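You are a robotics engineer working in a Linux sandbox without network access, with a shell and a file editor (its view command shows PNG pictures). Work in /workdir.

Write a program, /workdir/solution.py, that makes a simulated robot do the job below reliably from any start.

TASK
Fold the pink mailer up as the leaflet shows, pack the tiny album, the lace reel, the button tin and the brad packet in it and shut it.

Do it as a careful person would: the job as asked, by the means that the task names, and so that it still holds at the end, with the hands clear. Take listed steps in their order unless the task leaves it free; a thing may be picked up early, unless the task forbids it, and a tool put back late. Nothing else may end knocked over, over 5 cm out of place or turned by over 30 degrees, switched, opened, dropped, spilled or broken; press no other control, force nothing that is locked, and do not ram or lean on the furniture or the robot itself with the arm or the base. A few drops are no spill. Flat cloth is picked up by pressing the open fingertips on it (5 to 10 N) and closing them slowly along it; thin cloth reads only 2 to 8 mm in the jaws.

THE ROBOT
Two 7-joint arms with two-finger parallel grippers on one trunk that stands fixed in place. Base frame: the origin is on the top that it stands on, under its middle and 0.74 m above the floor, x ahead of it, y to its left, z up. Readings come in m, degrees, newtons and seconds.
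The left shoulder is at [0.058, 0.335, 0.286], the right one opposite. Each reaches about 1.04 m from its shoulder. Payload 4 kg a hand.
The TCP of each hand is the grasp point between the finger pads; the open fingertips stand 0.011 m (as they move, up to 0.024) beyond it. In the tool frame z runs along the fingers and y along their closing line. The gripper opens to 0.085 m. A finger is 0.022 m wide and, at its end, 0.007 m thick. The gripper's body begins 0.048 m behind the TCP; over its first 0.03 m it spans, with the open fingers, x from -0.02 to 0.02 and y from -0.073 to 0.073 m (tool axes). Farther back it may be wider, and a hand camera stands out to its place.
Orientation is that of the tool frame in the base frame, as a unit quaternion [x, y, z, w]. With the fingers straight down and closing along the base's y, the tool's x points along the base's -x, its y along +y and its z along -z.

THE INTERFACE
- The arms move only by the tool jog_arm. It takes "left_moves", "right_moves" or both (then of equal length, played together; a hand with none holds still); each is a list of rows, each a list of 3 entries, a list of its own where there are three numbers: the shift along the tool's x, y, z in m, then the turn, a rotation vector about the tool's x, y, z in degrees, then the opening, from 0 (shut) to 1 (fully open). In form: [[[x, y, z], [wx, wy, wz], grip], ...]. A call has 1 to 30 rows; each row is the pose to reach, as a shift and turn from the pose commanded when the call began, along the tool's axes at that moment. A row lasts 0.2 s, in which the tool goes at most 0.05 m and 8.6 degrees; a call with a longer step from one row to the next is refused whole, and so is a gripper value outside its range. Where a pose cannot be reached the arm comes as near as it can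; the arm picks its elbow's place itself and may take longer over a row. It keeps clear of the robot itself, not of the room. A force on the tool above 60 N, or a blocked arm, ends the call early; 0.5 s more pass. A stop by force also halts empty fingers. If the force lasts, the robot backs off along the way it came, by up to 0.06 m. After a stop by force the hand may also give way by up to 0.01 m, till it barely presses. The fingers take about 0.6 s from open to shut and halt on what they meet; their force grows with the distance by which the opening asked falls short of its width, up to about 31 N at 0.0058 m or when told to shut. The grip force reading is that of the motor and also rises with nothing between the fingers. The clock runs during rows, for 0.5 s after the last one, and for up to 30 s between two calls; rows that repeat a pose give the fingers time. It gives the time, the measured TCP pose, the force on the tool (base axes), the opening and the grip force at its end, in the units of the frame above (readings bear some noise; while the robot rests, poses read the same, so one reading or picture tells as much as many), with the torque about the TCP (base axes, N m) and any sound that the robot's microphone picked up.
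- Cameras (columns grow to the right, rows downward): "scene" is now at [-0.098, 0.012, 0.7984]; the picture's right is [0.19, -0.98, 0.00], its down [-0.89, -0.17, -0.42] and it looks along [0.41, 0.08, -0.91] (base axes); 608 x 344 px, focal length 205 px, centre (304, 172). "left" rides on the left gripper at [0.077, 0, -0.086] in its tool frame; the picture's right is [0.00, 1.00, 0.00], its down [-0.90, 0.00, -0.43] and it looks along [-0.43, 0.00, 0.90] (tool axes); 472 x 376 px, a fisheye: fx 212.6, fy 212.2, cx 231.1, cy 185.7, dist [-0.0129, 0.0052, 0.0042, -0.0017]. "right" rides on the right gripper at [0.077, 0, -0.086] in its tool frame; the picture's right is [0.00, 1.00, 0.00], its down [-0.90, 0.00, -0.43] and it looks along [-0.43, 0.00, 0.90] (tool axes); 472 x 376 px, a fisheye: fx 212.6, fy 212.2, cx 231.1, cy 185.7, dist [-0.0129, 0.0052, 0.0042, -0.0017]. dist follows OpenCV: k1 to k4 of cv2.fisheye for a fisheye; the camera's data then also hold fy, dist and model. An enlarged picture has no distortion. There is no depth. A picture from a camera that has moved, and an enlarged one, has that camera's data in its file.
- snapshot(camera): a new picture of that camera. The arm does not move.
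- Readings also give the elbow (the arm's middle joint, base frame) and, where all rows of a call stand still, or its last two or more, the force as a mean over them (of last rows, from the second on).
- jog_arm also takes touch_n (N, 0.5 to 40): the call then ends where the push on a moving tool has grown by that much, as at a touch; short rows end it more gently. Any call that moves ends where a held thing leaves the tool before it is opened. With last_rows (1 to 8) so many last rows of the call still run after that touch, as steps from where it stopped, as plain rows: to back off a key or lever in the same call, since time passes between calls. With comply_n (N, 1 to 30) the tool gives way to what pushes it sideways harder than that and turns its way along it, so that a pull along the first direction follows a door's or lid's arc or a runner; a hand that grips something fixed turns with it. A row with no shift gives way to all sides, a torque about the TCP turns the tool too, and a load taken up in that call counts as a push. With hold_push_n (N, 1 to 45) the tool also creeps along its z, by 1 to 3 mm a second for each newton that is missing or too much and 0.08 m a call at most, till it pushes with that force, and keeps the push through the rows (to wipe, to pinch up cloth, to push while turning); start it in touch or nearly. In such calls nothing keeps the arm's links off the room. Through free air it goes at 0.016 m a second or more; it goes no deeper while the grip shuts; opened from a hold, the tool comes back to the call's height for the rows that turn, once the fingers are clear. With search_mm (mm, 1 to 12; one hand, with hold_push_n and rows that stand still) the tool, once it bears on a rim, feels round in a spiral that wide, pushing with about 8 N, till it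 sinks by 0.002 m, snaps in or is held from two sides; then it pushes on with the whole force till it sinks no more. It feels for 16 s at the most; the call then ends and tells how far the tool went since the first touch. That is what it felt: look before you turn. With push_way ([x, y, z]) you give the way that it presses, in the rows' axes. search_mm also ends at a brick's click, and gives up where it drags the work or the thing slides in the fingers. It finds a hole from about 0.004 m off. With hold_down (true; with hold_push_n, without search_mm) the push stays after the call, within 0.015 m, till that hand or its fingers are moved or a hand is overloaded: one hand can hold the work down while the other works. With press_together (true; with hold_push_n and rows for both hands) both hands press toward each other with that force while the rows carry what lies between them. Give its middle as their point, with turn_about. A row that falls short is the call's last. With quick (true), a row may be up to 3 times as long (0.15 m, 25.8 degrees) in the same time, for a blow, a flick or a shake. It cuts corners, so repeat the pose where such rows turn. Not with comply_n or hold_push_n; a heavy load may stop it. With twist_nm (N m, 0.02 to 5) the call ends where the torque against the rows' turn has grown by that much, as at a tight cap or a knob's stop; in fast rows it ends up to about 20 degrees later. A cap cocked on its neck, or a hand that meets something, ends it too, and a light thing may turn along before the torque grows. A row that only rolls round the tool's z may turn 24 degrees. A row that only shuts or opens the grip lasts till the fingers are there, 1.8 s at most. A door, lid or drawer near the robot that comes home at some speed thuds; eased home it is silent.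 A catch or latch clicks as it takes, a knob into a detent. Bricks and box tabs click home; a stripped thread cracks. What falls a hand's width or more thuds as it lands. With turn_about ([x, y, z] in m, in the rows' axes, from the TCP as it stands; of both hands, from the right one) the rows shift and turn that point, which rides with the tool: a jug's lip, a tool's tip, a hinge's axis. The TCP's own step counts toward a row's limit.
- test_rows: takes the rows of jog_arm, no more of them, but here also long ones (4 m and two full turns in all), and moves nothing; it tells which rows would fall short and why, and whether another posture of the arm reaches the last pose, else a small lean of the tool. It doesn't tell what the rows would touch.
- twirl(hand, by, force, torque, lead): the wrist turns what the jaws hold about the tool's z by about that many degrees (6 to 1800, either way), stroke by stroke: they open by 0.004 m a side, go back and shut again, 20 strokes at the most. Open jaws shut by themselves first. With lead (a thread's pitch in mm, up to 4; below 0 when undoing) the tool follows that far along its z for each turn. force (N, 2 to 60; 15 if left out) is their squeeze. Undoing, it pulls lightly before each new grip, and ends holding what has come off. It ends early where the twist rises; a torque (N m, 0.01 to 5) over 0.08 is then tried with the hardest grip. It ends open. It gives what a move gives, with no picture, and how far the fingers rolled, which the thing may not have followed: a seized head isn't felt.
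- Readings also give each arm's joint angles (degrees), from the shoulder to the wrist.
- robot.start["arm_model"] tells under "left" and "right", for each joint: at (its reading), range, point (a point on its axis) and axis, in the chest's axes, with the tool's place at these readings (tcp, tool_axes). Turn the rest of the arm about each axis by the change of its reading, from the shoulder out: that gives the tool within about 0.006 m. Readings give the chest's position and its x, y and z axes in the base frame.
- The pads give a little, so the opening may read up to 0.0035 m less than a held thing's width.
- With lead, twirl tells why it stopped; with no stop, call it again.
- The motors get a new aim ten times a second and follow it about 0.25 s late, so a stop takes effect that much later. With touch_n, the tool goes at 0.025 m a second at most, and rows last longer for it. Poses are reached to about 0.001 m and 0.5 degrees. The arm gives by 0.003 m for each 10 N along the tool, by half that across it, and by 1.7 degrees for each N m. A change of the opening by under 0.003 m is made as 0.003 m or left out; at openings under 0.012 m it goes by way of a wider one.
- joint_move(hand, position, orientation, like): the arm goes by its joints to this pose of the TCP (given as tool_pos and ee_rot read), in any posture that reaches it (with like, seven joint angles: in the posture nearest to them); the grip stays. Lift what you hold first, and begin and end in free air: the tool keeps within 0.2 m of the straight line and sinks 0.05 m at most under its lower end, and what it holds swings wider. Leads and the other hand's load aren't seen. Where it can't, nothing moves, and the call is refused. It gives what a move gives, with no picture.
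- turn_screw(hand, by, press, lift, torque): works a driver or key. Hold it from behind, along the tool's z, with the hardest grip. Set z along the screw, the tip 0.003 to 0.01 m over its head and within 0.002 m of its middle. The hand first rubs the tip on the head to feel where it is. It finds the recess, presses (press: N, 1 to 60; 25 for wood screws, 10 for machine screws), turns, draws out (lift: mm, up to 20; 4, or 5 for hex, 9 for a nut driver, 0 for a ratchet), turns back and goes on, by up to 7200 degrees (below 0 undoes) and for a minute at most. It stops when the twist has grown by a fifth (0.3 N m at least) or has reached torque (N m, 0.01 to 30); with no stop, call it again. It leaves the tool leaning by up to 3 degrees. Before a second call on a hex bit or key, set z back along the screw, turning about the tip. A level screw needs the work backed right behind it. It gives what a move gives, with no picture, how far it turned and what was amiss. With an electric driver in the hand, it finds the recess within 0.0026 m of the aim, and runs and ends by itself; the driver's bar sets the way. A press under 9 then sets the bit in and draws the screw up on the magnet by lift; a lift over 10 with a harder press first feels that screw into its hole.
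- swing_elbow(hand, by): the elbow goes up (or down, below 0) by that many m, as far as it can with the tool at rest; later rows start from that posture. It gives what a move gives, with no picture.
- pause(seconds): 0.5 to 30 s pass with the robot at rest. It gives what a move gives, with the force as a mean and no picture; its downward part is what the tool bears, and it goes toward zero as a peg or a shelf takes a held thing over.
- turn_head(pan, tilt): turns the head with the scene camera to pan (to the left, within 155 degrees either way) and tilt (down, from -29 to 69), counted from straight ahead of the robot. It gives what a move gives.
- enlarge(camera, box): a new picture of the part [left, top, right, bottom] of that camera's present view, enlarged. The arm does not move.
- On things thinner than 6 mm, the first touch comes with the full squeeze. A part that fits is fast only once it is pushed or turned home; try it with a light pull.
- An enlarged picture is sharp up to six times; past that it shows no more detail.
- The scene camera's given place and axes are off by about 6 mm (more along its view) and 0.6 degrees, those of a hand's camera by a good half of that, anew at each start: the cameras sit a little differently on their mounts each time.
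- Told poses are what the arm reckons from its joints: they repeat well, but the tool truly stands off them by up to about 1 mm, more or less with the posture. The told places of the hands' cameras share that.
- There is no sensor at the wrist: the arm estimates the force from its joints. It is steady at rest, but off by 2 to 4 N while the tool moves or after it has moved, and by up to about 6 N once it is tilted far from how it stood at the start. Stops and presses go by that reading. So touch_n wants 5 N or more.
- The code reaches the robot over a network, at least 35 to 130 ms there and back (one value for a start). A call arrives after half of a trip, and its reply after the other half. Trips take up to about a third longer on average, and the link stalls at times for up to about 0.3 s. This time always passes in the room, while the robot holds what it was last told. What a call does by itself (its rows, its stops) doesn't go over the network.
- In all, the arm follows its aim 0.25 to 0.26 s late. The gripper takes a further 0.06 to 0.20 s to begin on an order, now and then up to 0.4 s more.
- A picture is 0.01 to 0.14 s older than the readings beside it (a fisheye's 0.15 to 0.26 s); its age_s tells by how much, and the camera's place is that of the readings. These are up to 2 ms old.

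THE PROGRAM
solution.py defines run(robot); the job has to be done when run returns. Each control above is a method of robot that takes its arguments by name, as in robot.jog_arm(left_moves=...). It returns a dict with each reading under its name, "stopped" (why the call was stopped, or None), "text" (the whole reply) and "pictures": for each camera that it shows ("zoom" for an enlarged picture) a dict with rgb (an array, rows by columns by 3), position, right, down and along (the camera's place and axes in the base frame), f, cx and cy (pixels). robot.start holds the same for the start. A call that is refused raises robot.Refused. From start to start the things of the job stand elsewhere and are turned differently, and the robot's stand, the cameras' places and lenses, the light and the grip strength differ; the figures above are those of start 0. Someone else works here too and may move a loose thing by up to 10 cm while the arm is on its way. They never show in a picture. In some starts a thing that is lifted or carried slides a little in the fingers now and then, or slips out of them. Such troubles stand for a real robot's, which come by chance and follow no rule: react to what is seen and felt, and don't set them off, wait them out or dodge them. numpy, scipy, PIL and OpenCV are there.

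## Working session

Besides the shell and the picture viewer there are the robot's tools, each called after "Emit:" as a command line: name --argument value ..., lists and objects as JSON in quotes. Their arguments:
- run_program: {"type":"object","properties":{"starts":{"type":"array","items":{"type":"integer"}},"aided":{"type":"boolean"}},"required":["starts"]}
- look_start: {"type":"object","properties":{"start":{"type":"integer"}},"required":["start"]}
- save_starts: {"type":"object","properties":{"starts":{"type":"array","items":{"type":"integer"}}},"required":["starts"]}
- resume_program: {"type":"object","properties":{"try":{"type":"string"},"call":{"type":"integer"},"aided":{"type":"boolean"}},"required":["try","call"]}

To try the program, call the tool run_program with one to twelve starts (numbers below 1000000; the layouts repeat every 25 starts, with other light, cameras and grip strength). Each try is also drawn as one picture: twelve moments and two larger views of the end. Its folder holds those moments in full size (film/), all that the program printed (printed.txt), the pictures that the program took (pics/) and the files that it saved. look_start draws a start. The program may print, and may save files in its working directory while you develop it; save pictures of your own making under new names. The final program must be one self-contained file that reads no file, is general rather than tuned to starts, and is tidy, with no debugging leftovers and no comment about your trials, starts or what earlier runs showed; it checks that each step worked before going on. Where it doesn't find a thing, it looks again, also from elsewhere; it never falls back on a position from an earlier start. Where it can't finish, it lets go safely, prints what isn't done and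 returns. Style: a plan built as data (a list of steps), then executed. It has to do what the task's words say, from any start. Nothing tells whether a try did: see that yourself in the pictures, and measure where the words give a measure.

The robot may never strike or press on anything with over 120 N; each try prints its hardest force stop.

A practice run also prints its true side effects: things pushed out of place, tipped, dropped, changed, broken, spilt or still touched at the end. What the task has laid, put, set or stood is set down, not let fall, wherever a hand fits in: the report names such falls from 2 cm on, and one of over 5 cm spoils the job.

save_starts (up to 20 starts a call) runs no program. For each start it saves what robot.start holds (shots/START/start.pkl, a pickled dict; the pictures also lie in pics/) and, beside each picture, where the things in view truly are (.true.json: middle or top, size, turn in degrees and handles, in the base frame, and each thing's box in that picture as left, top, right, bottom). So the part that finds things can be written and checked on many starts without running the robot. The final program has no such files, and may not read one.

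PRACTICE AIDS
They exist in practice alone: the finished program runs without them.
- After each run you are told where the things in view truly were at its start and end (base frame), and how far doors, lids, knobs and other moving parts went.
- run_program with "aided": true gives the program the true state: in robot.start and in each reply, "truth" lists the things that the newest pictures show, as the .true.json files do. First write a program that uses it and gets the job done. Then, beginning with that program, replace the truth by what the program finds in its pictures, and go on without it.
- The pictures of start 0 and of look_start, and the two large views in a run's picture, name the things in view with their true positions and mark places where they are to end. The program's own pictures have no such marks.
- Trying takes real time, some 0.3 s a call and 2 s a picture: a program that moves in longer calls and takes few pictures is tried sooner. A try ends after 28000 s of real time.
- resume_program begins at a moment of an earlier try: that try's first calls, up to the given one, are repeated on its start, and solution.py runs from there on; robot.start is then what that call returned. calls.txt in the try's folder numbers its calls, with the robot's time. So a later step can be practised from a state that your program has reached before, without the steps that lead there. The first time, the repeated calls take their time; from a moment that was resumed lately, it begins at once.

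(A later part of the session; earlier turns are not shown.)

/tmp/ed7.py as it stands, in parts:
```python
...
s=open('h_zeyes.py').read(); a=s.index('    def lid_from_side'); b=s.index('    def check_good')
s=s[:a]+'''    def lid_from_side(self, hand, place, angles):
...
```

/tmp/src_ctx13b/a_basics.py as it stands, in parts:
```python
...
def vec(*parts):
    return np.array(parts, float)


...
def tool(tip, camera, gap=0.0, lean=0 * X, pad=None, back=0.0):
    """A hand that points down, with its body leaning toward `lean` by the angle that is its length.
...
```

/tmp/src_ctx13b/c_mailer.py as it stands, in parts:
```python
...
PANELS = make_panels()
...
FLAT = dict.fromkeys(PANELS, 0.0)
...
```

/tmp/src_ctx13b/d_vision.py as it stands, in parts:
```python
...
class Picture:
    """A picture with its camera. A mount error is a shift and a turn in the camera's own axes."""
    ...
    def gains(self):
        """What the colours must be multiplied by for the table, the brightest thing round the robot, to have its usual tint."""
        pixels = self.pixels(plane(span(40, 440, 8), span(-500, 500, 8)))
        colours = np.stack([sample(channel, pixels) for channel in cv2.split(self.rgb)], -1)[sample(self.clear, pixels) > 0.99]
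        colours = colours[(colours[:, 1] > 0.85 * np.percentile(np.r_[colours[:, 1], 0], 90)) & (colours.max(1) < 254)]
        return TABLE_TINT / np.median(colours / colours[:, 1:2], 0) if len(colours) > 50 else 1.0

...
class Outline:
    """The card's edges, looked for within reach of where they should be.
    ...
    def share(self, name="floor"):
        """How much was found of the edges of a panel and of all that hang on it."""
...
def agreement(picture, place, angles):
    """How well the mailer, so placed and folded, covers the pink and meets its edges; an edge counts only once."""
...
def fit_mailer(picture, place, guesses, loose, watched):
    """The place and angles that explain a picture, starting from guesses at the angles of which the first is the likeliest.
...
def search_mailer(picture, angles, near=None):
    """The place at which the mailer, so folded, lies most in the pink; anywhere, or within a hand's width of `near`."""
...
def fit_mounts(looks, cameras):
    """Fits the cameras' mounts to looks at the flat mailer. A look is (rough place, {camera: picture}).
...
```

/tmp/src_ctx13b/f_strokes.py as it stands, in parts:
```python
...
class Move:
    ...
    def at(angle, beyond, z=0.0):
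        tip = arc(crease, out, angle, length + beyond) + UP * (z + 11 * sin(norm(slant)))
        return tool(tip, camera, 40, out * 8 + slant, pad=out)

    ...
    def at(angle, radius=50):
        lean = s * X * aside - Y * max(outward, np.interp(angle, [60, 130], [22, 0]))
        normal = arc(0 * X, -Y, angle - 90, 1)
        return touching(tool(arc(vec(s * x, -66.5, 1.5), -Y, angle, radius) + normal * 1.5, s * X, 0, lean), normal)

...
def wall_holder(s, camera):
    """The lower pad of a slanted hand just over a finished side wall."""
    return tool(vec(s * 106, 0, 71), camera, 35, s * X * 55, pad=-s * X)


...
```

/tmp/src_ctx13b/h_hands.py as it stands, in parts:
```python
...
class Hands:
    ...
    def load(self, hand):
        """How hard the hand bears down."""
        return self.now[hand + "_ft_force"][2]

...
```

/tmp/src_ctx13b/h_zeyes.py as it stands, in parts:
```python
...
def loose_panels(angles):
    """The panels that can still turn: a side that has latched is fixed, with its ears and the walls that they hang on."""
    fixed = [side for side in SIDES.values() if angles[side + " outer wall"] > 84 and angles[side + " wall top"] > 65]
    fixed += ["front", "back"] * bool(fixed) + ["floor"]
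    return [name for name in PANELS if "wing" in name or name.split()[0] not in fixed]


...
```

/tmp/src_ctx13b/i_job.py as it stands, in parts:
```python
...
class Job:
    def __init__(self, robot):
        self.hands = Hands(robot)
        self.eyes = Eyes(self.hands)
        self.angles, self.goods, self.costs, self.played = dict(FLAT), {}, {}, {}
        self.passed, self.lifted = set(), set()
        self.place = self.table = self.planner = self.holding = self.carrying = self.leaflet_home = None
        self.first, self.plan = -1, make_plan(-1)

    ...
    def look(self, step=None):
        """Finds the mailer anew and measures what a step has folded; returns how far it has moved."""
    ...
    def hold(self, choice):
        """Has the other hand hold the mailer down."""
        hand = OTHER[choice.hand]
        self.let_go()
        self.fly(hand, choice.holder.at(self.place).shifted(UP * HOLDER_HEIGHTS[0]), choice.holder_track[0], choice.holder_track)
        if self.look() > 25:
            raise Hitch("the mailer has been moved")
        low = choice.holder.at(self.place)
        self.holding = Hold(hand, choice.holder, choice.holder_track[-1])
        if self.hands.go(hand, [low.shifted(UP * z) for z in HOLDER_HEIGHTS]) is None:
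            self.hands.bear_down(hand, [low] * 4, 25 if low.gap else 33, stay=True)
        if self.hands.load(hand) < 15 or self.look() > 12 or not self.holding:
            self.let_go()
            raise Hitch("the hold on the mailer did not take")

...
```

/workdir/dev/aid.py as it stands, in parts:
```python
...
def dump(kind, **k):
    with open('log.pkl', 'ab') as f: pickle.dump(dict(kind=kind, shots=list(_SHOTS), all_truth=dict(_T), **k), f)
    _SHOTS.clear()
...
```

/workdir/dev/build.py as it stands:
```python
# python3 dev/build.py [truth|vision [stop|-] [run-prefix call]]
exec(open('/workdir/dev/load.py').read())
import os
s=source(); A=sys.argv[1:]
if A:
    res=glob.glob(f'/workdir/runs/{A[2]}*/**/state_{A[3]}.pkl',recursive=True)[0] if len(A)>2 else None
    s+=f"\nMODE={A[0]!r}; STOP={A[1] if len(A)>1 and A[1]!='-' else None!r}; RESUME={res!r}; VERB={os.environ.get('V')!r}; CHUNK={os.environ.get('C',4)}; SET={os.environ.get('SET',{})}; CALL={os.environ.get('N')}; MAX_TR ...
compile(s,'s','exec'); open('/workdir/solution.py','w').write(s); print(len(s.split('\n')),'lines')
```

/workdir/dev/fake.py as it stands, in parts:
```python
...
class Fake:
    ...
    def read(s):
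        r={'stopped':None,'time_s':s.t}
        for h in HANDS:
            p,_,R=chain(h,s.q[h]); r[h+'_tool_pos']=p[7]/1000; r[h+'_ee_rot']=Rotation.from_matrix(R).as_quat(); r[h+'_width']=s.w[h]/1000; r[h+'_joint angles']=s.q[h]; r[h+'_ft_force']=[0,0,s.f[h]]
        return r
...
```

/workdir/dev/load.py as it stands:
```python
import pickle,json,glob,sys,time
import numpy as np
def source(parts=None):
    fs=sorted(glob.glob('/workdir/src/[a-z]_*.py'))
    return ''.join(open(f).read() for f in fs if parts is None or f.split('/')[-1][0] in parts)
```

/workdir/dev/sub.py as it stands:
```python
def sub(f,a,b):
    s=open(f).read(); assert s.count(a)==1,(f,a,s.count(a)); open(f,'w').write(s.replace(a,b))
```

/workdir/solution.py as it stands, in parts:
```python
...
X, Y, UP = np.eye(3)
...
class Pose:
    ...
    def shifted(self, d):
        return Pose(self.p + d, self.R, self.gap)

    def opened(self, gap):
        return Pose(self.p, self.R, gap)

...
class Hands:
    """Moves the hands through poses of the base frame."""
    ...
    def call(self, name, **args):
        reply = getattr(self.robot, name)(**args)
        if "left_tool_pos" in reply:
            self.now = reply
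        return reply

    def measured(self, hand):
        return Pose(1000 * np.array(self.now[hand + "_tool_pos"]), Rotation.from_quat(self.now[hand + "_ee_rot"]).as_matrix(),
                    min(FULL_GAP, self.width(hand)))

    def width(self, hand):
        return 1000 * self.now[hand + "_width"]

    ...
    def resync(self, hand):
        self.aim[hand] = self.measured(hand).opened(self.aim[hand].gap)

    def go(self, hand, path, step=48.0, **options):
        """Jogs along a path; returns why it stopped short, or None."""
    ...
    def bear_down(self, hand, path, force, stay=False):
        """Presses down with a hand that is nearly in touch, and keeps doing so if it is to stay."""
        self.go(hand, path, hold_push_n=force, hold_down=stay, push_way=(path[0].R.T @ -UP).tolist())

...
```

```bash
cd /workdir; python3 - <<'E'
from PIL import Image
fs=['runs/117_start319/pics/%s_zoom.png'%n for n in (463,472,476,480,484,486,490,498,501)]
S=Image.new('RGB',(3*500,3*284))
for i,f in enumerate(fs): S.paste(Image.open(f).convert('RGB').resize((500,284)),((i%3)*500,(i//3)*284))
S.save('pics/s.png')
import glob
S=Image.new('RGB',(3*500,2*284))
for i,n in enumerate((300,301,302,303,304,319)):
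    f=sorted(glob.glob(f'runs/117_start{n}/pics/*_zoom.png'))[-1]
    S.paste(Image.open(f).convert('RGB').resize((500,284)),((i%3)*500,(i//3)*284))
S.save('pics/s2.png')
E
sed -n 425,458p runs/117_start319/calls.txt | tr '\n' ';'
```

```text
425 962.5 s joint_move;426 966.9 s joint_move;427 969.1 s joint_move;428 970.1 s jog_arm;429 970.1 s enlarge;430 972.4 s jog_arm;431 973.9 s jog_arm;432 976.9 s jog_arm;433 976.9 s enlarge;434 978.6 s joint_move;435 979.8 s joint_move;436 984.4 s joint_move;437 984.5 s enlarge;438 985.9 s jog_arm;439 987.8 s jog_arm;440 989.3 s jog_arm;441 989.3 s enlarge;442 990.5 s joint_move;443 990.6 s enlarge;444 992.1 s jog_arm;445 993.4 s jog_arm;446 995.0 s jog_arm;447 995.0 s enlarge;448 996.2 s joint_move;449 996.2 s enlarge;450 997.7 s jog_arm;451 999.1 s jog_arm;452 1000.4 s jog_arm;453 1000.5 s enlarge;454 1001.7 s joint_move;455 1001.8 s enlarge;456 1003.2 s jog_arm;457 1004.6 s jog_arm;458 1004.6 s enlarge;
```

View /workdir/pics/s.png

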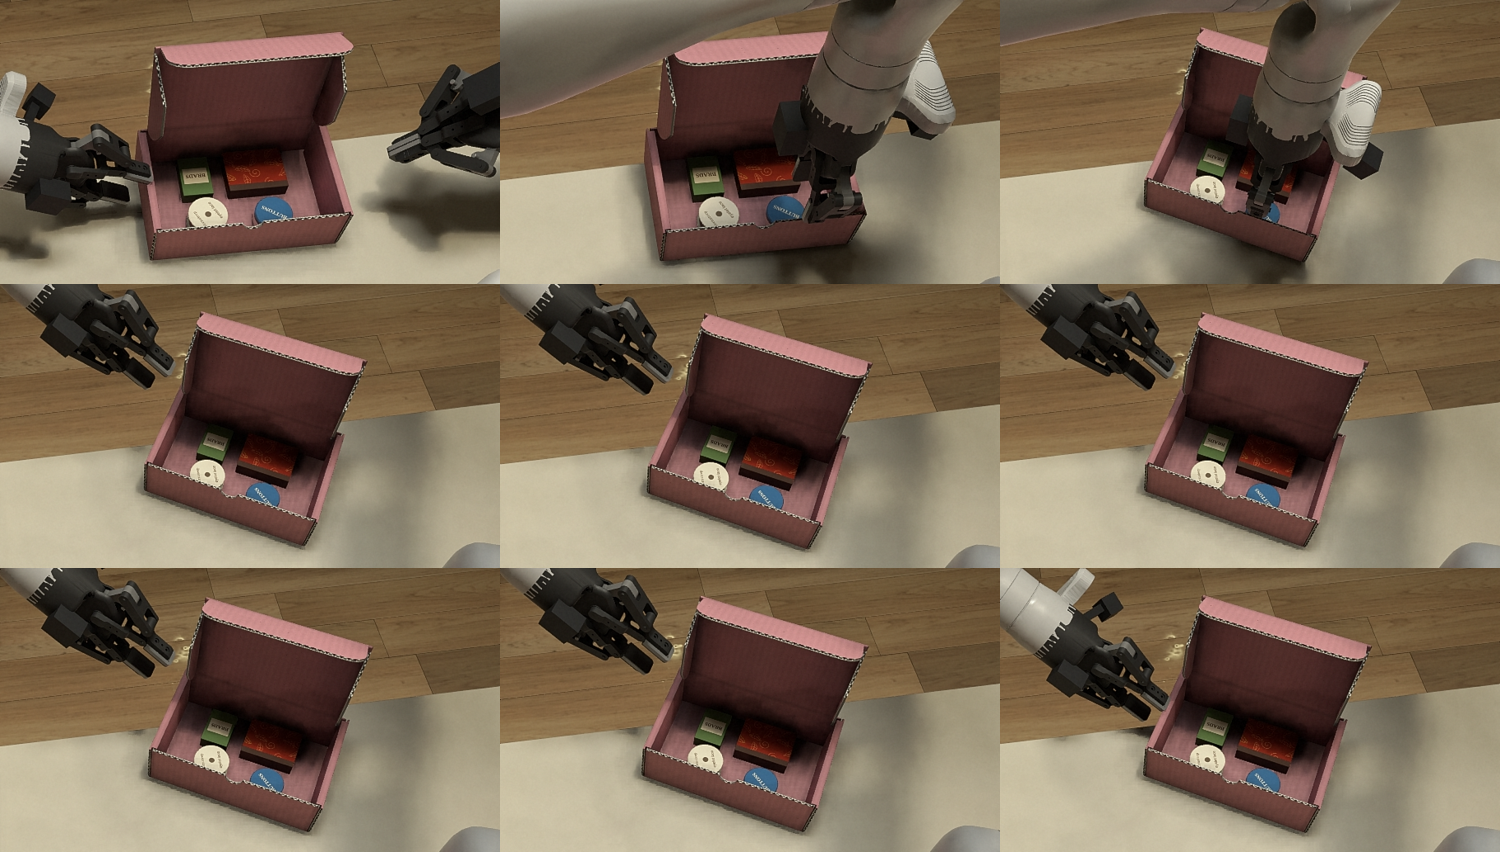

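View /workdir/pics/s2.png

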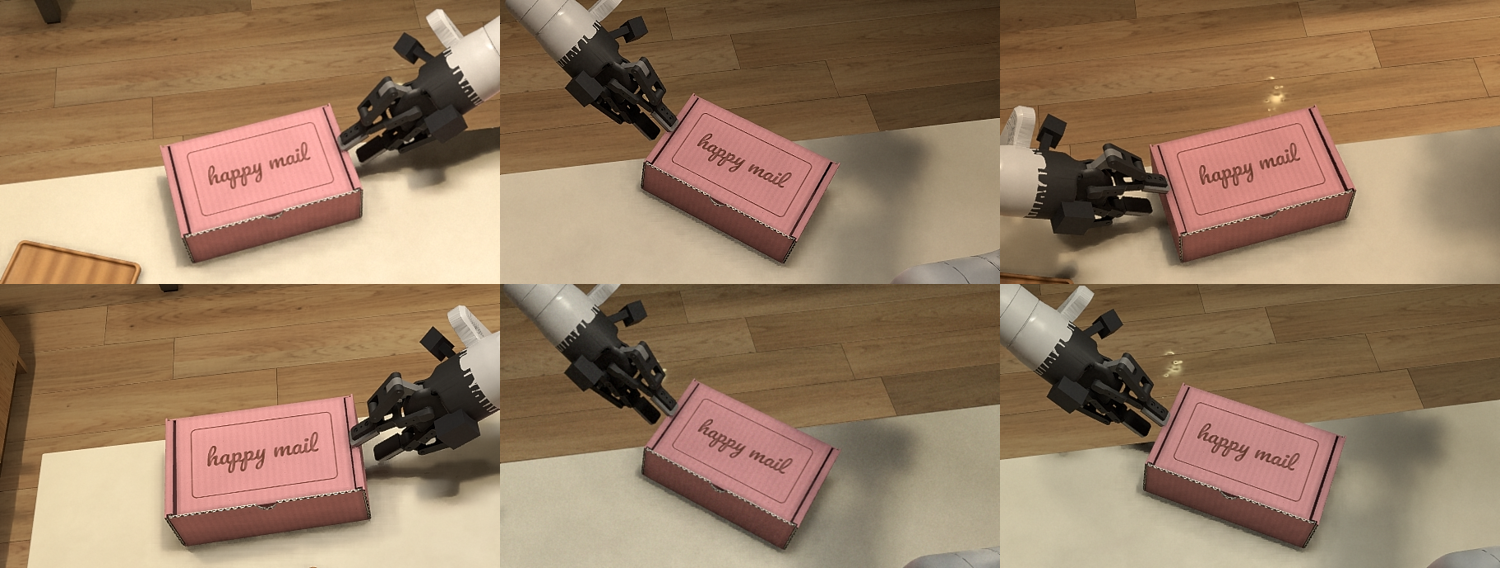

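```bash
cd /workdir; python3 dev/build.py; cat >> solution.py <<'E'

def run(robot):
    h = Hands(robot); H = 'left'
    def show(tag): print(tag, 'tip', h.measured(H).p.round(1), 'F', np.round(h.now['left_ft_force'], 1), 'w', round(h.width(H), 1), 't', h.now['time_s'], h.now.get('stopped'))
    show('start'); low = h.aim[H].opened(35); h.aim[H] = low
    for k in range(4):
        h.bear_down(H, [low] * (4 if k < 2 else 8), 25, stay=True); show('bear')
        if k == 0: print(h.now['text'][:500])
        h.call('pause', seconds=0.6); show('pause')
        h.call('pause', seconds=1); show('pause')
        if k == 0: h.call('snapshot', camera='left')
        h.resync(H); h.go(H, [h.aim[H].shifted(UP * 12), h.aim[H].shifted(UP * 50)]); show('up')
        h.go(H, [low.shifted(UP * 12), low]); show('down')
E
```

```text
2270 lines
```

Emit:
resume_program --try "117_start319" --call 444 --aided true

```text
start 319: the program ran to its end; ended at 1019 s after 21 calls; force stops 0; side effects: none; picture: runs/118_start319/film.png
truly, at the start (base frame, m): pink mailer middle [0.214, -0.178, 0.002], turned 79.0 degrees; tiny album middle [0.369, 0.149, 0.014], turned -178.0 degrees; pink mailer inside top [0.21, -0.177, 0.003], turned 79.0 degrees; lace reel middle [0.284, 0.149, 0.014], turned 179.0 degrees; button tin middle [0.37, 0.249, 0.014], turned 171.0 degrees; brad packet middle [0.288, 0.249, 0.013], turned 175.0 degrees; pink mailer front wall middle [0.311, -0.197, 0.002], turned to 0.0 degrees (shut 90.0, open 0.0); pink mailer right front ear middle [0.336, -0.065, 0.002], turned to -0.0 degrees (shut 90.0, open 0.0); wooden goods platter middle [0.33, 0.199, 0.005], turned 179.0 degrees; pink mailer left front ear middle [0.284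, -0.329, 0.002], turned to -0.0 degrees (shut 90.0, open 0.0); pink mailer right outer wall middle [0.241, -0.04, 0.002], turned to 0.0 degrees (shut 90.0, open 0.0); pink mailer right wall top middle [0.248, -0.005, 0.002], turned to 0.0 degrees (shut 90.0, open 0.0); pink mailer right inner wall middle [0.255, 0.03, 0.002], turned to 0.0 degrees (shut 90.0, open 0.0); pink mailer left outer wall middle [0.187, -0.317, 0.002], turned to 0.0 degrees (shut 90.0, open 0.0); pink mailer back wall middle [0.117, -0.159, 0.002], turned to -0.0 degrees (shut 90.0, open 0.0); pink mailer left wall top middle [0.18, -0.352, 0.002], turned to 0.0 degrees (shut 90.0, open 0.0)
truly, at the end (base frame, m): pink mailer middle [0.366, -0.235, 0.002], turned -120.0 degrees; tiny album middle [0.379, -0.273, 0.013], turned -30.0 degrees; pink mailer inside top [0.37, -0.237, 0.003], turned -120.0 degrees; lace reel middle [0.363, -0.189, 0.013], turned -3.0 degrees; button tin middle [0.32, -0.252, 0.013], turned 25.0 degrees; brad packet middle [0.413, -0.21, 0.012], turned 60.0 degrees; pink mailer left wall top middle [0.419, -0.144, 0.067], turned to 88.6 degrees (shut 90.0, open 0.0); pink mailer left outer wall middle [0.421, -0.141, 0.034], turned to 89.6 degrees (shut 90.0, open 0.0); pink mailer left inner wall middle [0.417, -0.147, 0.035], turned to 90.7 degrees (shut 90.0, open 0.0); pink mailer left lid wing middle [0.453, -0.174, 0.133], turned to 93.0 degrees (shut 90.0, open 0.0); pink mailer front wall middle [0.309, -0.201, 0.034], turned to 89.8 degrees (shut 90.0, open 0.0); pink mailer back wall middle [0.424, -0.268, 0.034], turned to 89.3 degrees (shut 90.0, open 0.0); pink mailer lid middle [0.426, -0.269, 0.131], turned to -0.8 degrees (shut 90.0, open 0.0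); pink mailer tuck flap middle [0.405, -0.257, 0.21], turned to 63.2 degrees (shut 90.0, open 0.0); pink mailer right inner wall middle [0.315, -0.322, 0.034], turned to 87.2 degrees (shut 90.0, open 0.0); pink mailer right wall top middle [0.313, -0.326, 0.066], turned to 92.1 degrees (shut 90.0, open 0.0)
truly, parts that move: pink mailer front wall turns from 90 (shut) to 0 (open) degrees: 0 at the start, 0 to 159 on the way, 89.8 at the end; pink mailer right front ear turns from 90 (shut) to 0 (open) degrees: -0 at the start, -71.2 to 159 on the way, 89.6 at the end; pink mailer left front ear turns from 90 (shut) to 0 (open) degrees: -0 at the start, -71.2 to 152.2 on the way, 89.6 at the end; pink mailer right outer wall turns from 90 (shut) to 0 (open) degrees: 0 at the start, -0.1 to 90.5 on the way, 89.6 at the end; pink mailer right wall top turns from 90 (shut) to 0 (open) degrees: 0 at the start, -0.5 to 94.4 on the way, 92.1 at the end; pink mailer right inner wall turns from 90 (shut) to 0 (open) degrees: 0 at the start, 0 to 127.9 on the way, 87.2 at the end; pink mailer left outer wall turns from 90 (shut) to 0 (open) degrees: 0 at the start, -0.1 to 90.4 on the way, 89.6 at the end; pink mailer back wall turns from 90 (shut) to 0 (open) degrees: -0 at the start, -0.8 to 146.5 on the way, 89.3 at the end
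start tip [ 438.3 -111.3   69.2] F [-1.5  0.5  0.5] w 34.9 t 992.1 None
bear tip [ 437.5 -111.4   48.5] F [-2.2 -1.2 -1.9] w 34.9 t 993.4 None
time_s: 993.4
left_tool_pos: [0.4375, -0.1114, 0.0485]
left_ee_rot: [0.855, -0.234, -0.121, 0.446]
left_ft_force: [-2.2, -1.2, -1.9]
left_mean force: [-1.67, 0.9, 2.92]
left_still pressing with: 25
left_torque: [-0.24, 0.21, 0.47]
left_width: 0.0349
left_gripper_force: 0.0
left_joint angles: [21.4, 62.2, -3.9, 82.7, -60.3, 63.3, 49.9]
left_elbow: [0.408, 0.1991, 0.482]
right_tool_pos: [0.4399, -0.4323, 0.3802]
right_ee_rot: [0.955, -0.267, 0.13, -0.003]
right_ft_force: [0.7, 0.7, 0.7]
right_mean
pause tip [ 438.2 -111.7   34.8] F [-1.2  0.9  0.7] w 34.9 t 994.6 None
pause tip [ 438.1 -111.5   34.9] F [-1.1  0.9  0.5] w 34.9 t 996.1 None
up tip [ 438.2 -111.4   84.9] F [-1.4  0.  -1.6] w 34.9 t 997.2 None
down tip [ 438.5 -111.1   68.8] F [-0.6  1.3  1.5] w 34.9 t 998.1 None
bear tip [ 438.  -111.    44.6] F [-1.  -0.6  1.5] w 34.9 t 999.5 None
pause tip [ 438.1 -110.9   32.1] F [-1.6  2.4  3.4] w 34.9 t 1000.6 None
pause tip [ 438.2 -110.7   31.7] F [-1.4  2.4  3.2] w 34.9 t 1002.2 None
up tip [ 437.7 -110.5   79.8] F [-0.6 -0.1 -1.6] w 34.9 t 1003.2 None
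down tip [ 438.4 -111.9   67.6] F [-0.3  1.1 -0.4] w 34.9 t 1004.1 None
bear tip [ 440.4 -110.4   23.4] F [0.6 3.6 6. ] w 36.3 t 1006.3 None
pause tip [ 440.1 -112.     9.9] F [0.  0.5 7.5] w 38.4 t 1007.4 None
pause tip [ 440.1 -112.1    9.4] F [0.5 0.2 7.2] w 38.9 t 1009.0 None
up tip [ 436.8 -112.1   54.9] F [-0.2  0.5 -1.8] w 35.9 t 1009.9 None
down tip [ 435.8 -111.    65.3] F [ 1.8 -1.2 -1.3] w 35.7 t 1011.4 None
bear tip [ 438.1 -109.6   21.9] F [0.4 2.2 4.2] w 37.6 t 1013.6 None
pause tip [ 438.4 -110.9    9.1] F [ 0.8 -0.2  8.5] w 38.4 t 1014.7 None
pause tip [ 438.4 -111.1    8.7] F [ 1.3 -0.2  8.4] w 38.9 t 1016.3 None
up tip [ 435.5 -110.4   54.1] F [-2.5 -0.4 -0.8] w 35.9 t 1017.2 None
down tip [ 435.8 -111.2   64.6] F [-3.2  0.7  0.3] w 35.3 t 1018.7 None
```

```bash
cd /workdir; cat runs/117_start319/pics/486_zoom.json; echo; ls runs/117_start319/pics/*.png | head -24 | xargs -n1 basename | tr '\n' ' '; head -40 runs/117_start319/calls.txt | awk '{printf "%s:%s ", $1, $4}'; cat dev/load.py
```

```text
{"position": [-0.0934, -0.0093, 0.802], "right": [-0.1386, -0.9904, 0.0], "down": [-0.8738, 0.1223, -0.4706], "along": [0.4661, -0.0652, -0.8823], "f": 851.3, "cx": 149.0, "cy": 283.5, "age_s": 0.047}
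000_left.png 000_right.png 000_scene.png 005_scene.png 006_zoom.png 007_zoom.png 008_scene.png 011_zoom.png 012_left.png 014_zoom.png 015_left.png 018_zoom.png 019_left.png 023_zoom.png 024_right.png 026_zoom.png 027_right.png 030_zoom.png 031_right.png 033_zoom.png 034_scene.png 035_scene.png 036_zoom.png 037_scene.png 1:joint_move 2:joint_move 3:turn_head 4:snapshot 5:enlarge 6:enlarge 7:snapshot 8:joint_move 9:enlarge 10:snapshot 11:joint_move 12:enlarge 13:snapshot 14:joint_move 15:enlarge 16:snapshot 17:joint_move 18:joint_move 19:enlarge 20:snapshot 21:joint_move 22:enlarge 23:snapshot 24:joint_move 25:enlarge 26:snapshot 27:joint_move 28:enlarge 29:snapshot 30:snapshot 31:enlarge 32:snapshot 33:enlarge 34:snapshot 35:enlarge 36:snapshot 37:enlarge 38:joint_move 39:jog_arm 40:enlarge import pickle,json,glob,sys,time
import numpy as np
def source(parts=None):
    fs=sorted(glob.glob('/workdir/src/[a-z]_*.py'))
    return ''.join(open(f).read() for f in fs if parts is None or f.split('/')[-1][0] in parts)
```

```bash
cd /workdir; cat > dev/t319.py <<'E'
exec(open('/workdir/dev/load.py').read()); exec(source())
from PIL import Image
D='/workdir/runs/117_start319/pics/'
def data(n):
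    d=json.load(open(D+n+'.json')); d['rgb']=np.array(Image.open(D+n+'.png').convert('RGB')); return d
NB=np.zeros((0,4)); Z=np.zeros(6)
g={c:Picture(data(n),Z,NB).gains() for c,n in (('scene','005_scene'),('left','012_left'),('right','024_right'))}
P=lambda n,c,m=Z: Picture(data(n),m,NB,g[c])
looks=[]; rough=vec(214,-178,79)
for z,h in (('011','012_left'),('014','015_left'),('018','019_left'),('023','024_right'),('026','027_right'),('030','031_right'),('033',None)):
    pics={'scene':P(z+'_zoom','scene')}
    if h: pics[h[4:]]=P(h,h[4:])
    looks.append((search_mailer(pics['scene'],FLAT,rough),pics))
mounts,place=fit_mounts(looks,['scene','left','right']); print(place,mounts['scene'].round(2))
pickle.dump((mounts,g),open('/tmp/m319.pkl','wb'))
A={n:89. for n in PANELS}; A.update({'floor':0,'lid':0,'tuck':63,'left wing':92,'right wing':92})
for n in (484,486,490,492,496,498,501):
    pic=P(f'{n}_zoom','scene',mounts['scene'])
    for r in (vec(366,-235,-120),vec(370,-228,-120)):
        p,a=fit_mailer(pic,r,[A],loose_panels(A),[]); o=Outline(pic,p,a,3)
        print(n,p.round(1),{k:round(v) for k,v in a.items() if k in loose_panels(A)},round(o.share(),2),round(agreement(pic,p,a),1))
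E
python3 dev/t319.py
```

```text
[ 213.69374811 -176.53608125   78.60611365] [-7.42 -5.4  -2.29 -0.29  0.22  0.48]
484 [ 369.2 -228.2 -120.4] {'lid': -2, 'tuck': 65, 'left wing': 94, 'right wing': 92} 0.99 629.6
484 [ 369.2 -228.2 -120.4] {'lid': -2, 'tuck': 66, 'left wing': 94, 'right wing': 92} 0.99 627.6
486 [ 369.3 -228.2 -120.4] {'lid': -2, 'tuck': 65, 'left wing': 94, 'right wing': 92} 0.99 628.6
486 [ 369.3 -228.1 -120.3] {'lid': -2, 'tuck': 66, 'left wing': 94, 'right wing': 92} 0.99 628.6
490 [ 367.4 -232.5 -120.3] {'lid': -2, 'tuck': 66, 'left wing': 94, 'right wing': 92} 0.99 631.6
490 [ 367.4 -232.5 -120.3] {'lid': -2, 'tuck': 66, 'left wing': 94, 'right wing': 92} 0.99 631.6
492 [ 367.3 -232.4 -120.3] {'lid': -2, 'tuck': 66, 'left wing': 94, 'right wing': 92} 0.99 630.9
492 [ 367.3 -232.4 -120.3] {'lid': -2, 'tuck': 66, 'left wing': 94, 'right wing': 92} 0.99 630.9
496 [ 365.6 -237.  -120.5] {'lid': -1, 'tuck': 65, 'left wing': 94, 'right wing': 92} 0.99 625.5
496 [ 365.6 -237.  -120.5] {'lid': -1, 'tuck': 65, 'left wing': 94, 'right wing': 92} 0.99 625.6
498 [ 365.6 -237.1 -120.5] {'lid': -1, 'tuck': 65, 'left wing': 93, 'right wing': 92} 0.99 634.5
498 [ 365.6 -237.1 -120.5] {'lid': -1, 'tuck': 65, 'left wing': 93, 'right wing': 92} 0.99 634.6
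501 [ 365.3 -238.4 -120.8] {'lid': -1, 'tuck': 65, 'left wing': 93, 'right wing': 92} 0.99 623.1
501 [ 365.3 -238.4 -120.8] {'lid': -1, 'tuck': 65, 'left wing': 93, 'right wing': 92} 0.99 623.3
```

```bash
cd /workdir; grep -c "did not take" runs/*/printed.txt | grep -v ":0"; echo; grep -l "shut the lid\| stl " runs/*/printed.txt | wc -l; grep -h "^[a-z][a-z ]*: " runs/1[01]*/printed.txt runs/[89]*/printed.txt | grep -v calibrated | cut -c1-90 | sort | uniq -c | sort -rn | head -20
```

```text
runs/093_start210/printed.txt:3
runs/117_start319/printed.txt:3

24
      5 pack the button tin: the button tin has been moved
      3 shut the lid: the hold on the mailer did not take
      2 pack the tiny album: the tiny album is not in the fingers
      2 pack the tiny album: emulated
      2 pack the lace reel: the lace reel is not in the fingers
      1 pack the tiny album: the left hand did not get there
      1 pack the lace reel: emulated
      1 pack the button tin: the button tin is not in the fingers
      1 pack the button tin: emulated
      1 chest position: [0.0001, -0.0001, 0.286]
      1 chest axes: [[1.0, 0.0, -0.0004], [0.0, 1.0, 0.0005], [0.0004, -0.0005, 1.0]]grep: runs/[89]*/printed.txt: No such file or directory
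```

```bash
cd /workdir; grep -B3 -A6 "did not take" runs/093_start210/printed.txt | cut -c1-170 | head -30; grep -l "has been moved" runs/1[01]*/printed.txt; grep -h -B4 -A3 "tin has been moved" runs/1[01]*/printed.txt | cut -c1-150 | head -40
```

```text
   track 252 took 16 pictures
   track: none 252
#214 t=568 rrsi R12 w0 -> 0 moved [-1, -2, 0] bw=88
roll the right side in: the hold on the mailer did not take
   track 272 took 10 pictures
   track 272 error [13.6  1.9 -0.9] 
#257 t=588 rrsi R13 w0 -> 0 moved [1, 0, 359] bw=88 rbe=85
roll the right side in: the hold on the mailer did not take
   track 296 took 16 pictures
   track: none 296
#276 t=608 rrsi R12 w0 -> 0 moved [0, -3, 0] 
roll the right side in: the hold on the mailer did not take
Stopped: could not roll the right side in.
Not done: roll the right side in; pack the tiny album; pack the lace reel; pack the button tin; pack the brad packet; bend the tuck; fold the left wing in; fold the right
runs/105_start268/printed.txt
runs/107_start289/printed.txt
   good 284 button tin scene error [-543.5  205.7    0. ]
   good 287 button tin left not seen
   good 288 button tin scene not seen
#281 t=689 pack the button tin False [122.5 244.8] -69
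pack the button tin: the button tin has been moved
   good 290 button tin scene error [-544.   206.7    0. ]
   good 292 button tin left not seen
   good 293 button tin scene not seen
#289 t=700 pack the button tin False [122.5 244.8] -69
pack the button tin: the button tin has been moved
   good 295 button tin scene not seen
   good 297 button tin scene error [-543.5  205.7    0. ]
   good 299 button tin left not seen
   good 300 button tin scene not seen
#294 t=710 pack the button tin False [122.5 244.8] -69
pack the button tin: the button tin has been moved
Stopped: could not pack the button tin.
Not done: pack the button tin; pack the brad packet; bend the tuck; fold the left wing in; fold the right wing in; shut the lid
--
#307 t=767 pack the lace reel True [ 0.4 -1.4] 57
   good 331 button tin right not seen
   good 332 button tin scene not seen
#326 t=784 pack the button tin False [-371.8  -17.9] 18
pack the button tin: the button tin has been moved
   good 336 button tin scene not seen
   good 339 button tin scene not seen
   good 341 button tin scene not seen
--
   good 358 button tin left not seen
   good 362 button tin left not seen
   good 363 button tin scene not seen
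#335 t=820 pack the button tin False [-371.8  -17.9] 18
pack the button tin: the button tin has been moved
   good 365 button tin scene not seen
   good 368 button tin scene not seen
   good 370 button tin scene not seen
```

```bash
cd /workdir/src; python3 - <<'E'
exec(open('/workdir/dev/sub.py').read())
sub('i_job.py','''        """Has the other hand hold the mailer down."""
''','''        """Has the other hand hold the mailer down. After sliding off a wall's edge, it reaches a little farther in."""
''')
sub('i_job.py','''        low = choice.holder.at(self.place)
''','''        low = choice.holder.at(self.place)
        low = low.shifted(low.R[:, 2] * vec(2.2, 2.2, 0) * min(self.missed_holds, 2))
''')
sub('i_job.py','''        if self.hands.load(hand) < 15 or self.look() > 12 or not self.holding:
''','''        self.missed_holds = self.missed_holds + 1 if self.hands.load(hand) < 15 else 0
        if self.missed_holds or self.look() > 12 or not self.holding:
''')
sub('i_job.py','''        self.passed, self.lifted = set(), set()
''','''        self.passed, self.lifted, self.missed_holds = set(), set(), 0
''')
sub('f_strokes.py','''    """The lower pad of a slanted hand just over a finished side wall."""
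    return tool(vec(s * 106, 0, 71)''','''    """The upper pad of a slanted hand just over a finished side wall."""
    return tool(vec(s * 105.5, 0, 71)''')
E
cd ..; python3 dev/build.py; OMP_NUM_THREADS=1 python3 dev/fake.py 19 2>&1 | tail -3 | cut -c1-200
```

```text
2272 lines
  DRAG r1/0 a15 room 20 -> [372, -39, -40] rrsi:R24 
  DRAG l1/0 a25 room 35 -> [372, -259, -90] album:L20/134 reel:L65/41 tin:L15/26 packet:L75/45 bt:L72 flwi:L53 frwi:R29 
  DRAG l1/0 a25 room 53 -> [372, -259, -130] sl:R32
```

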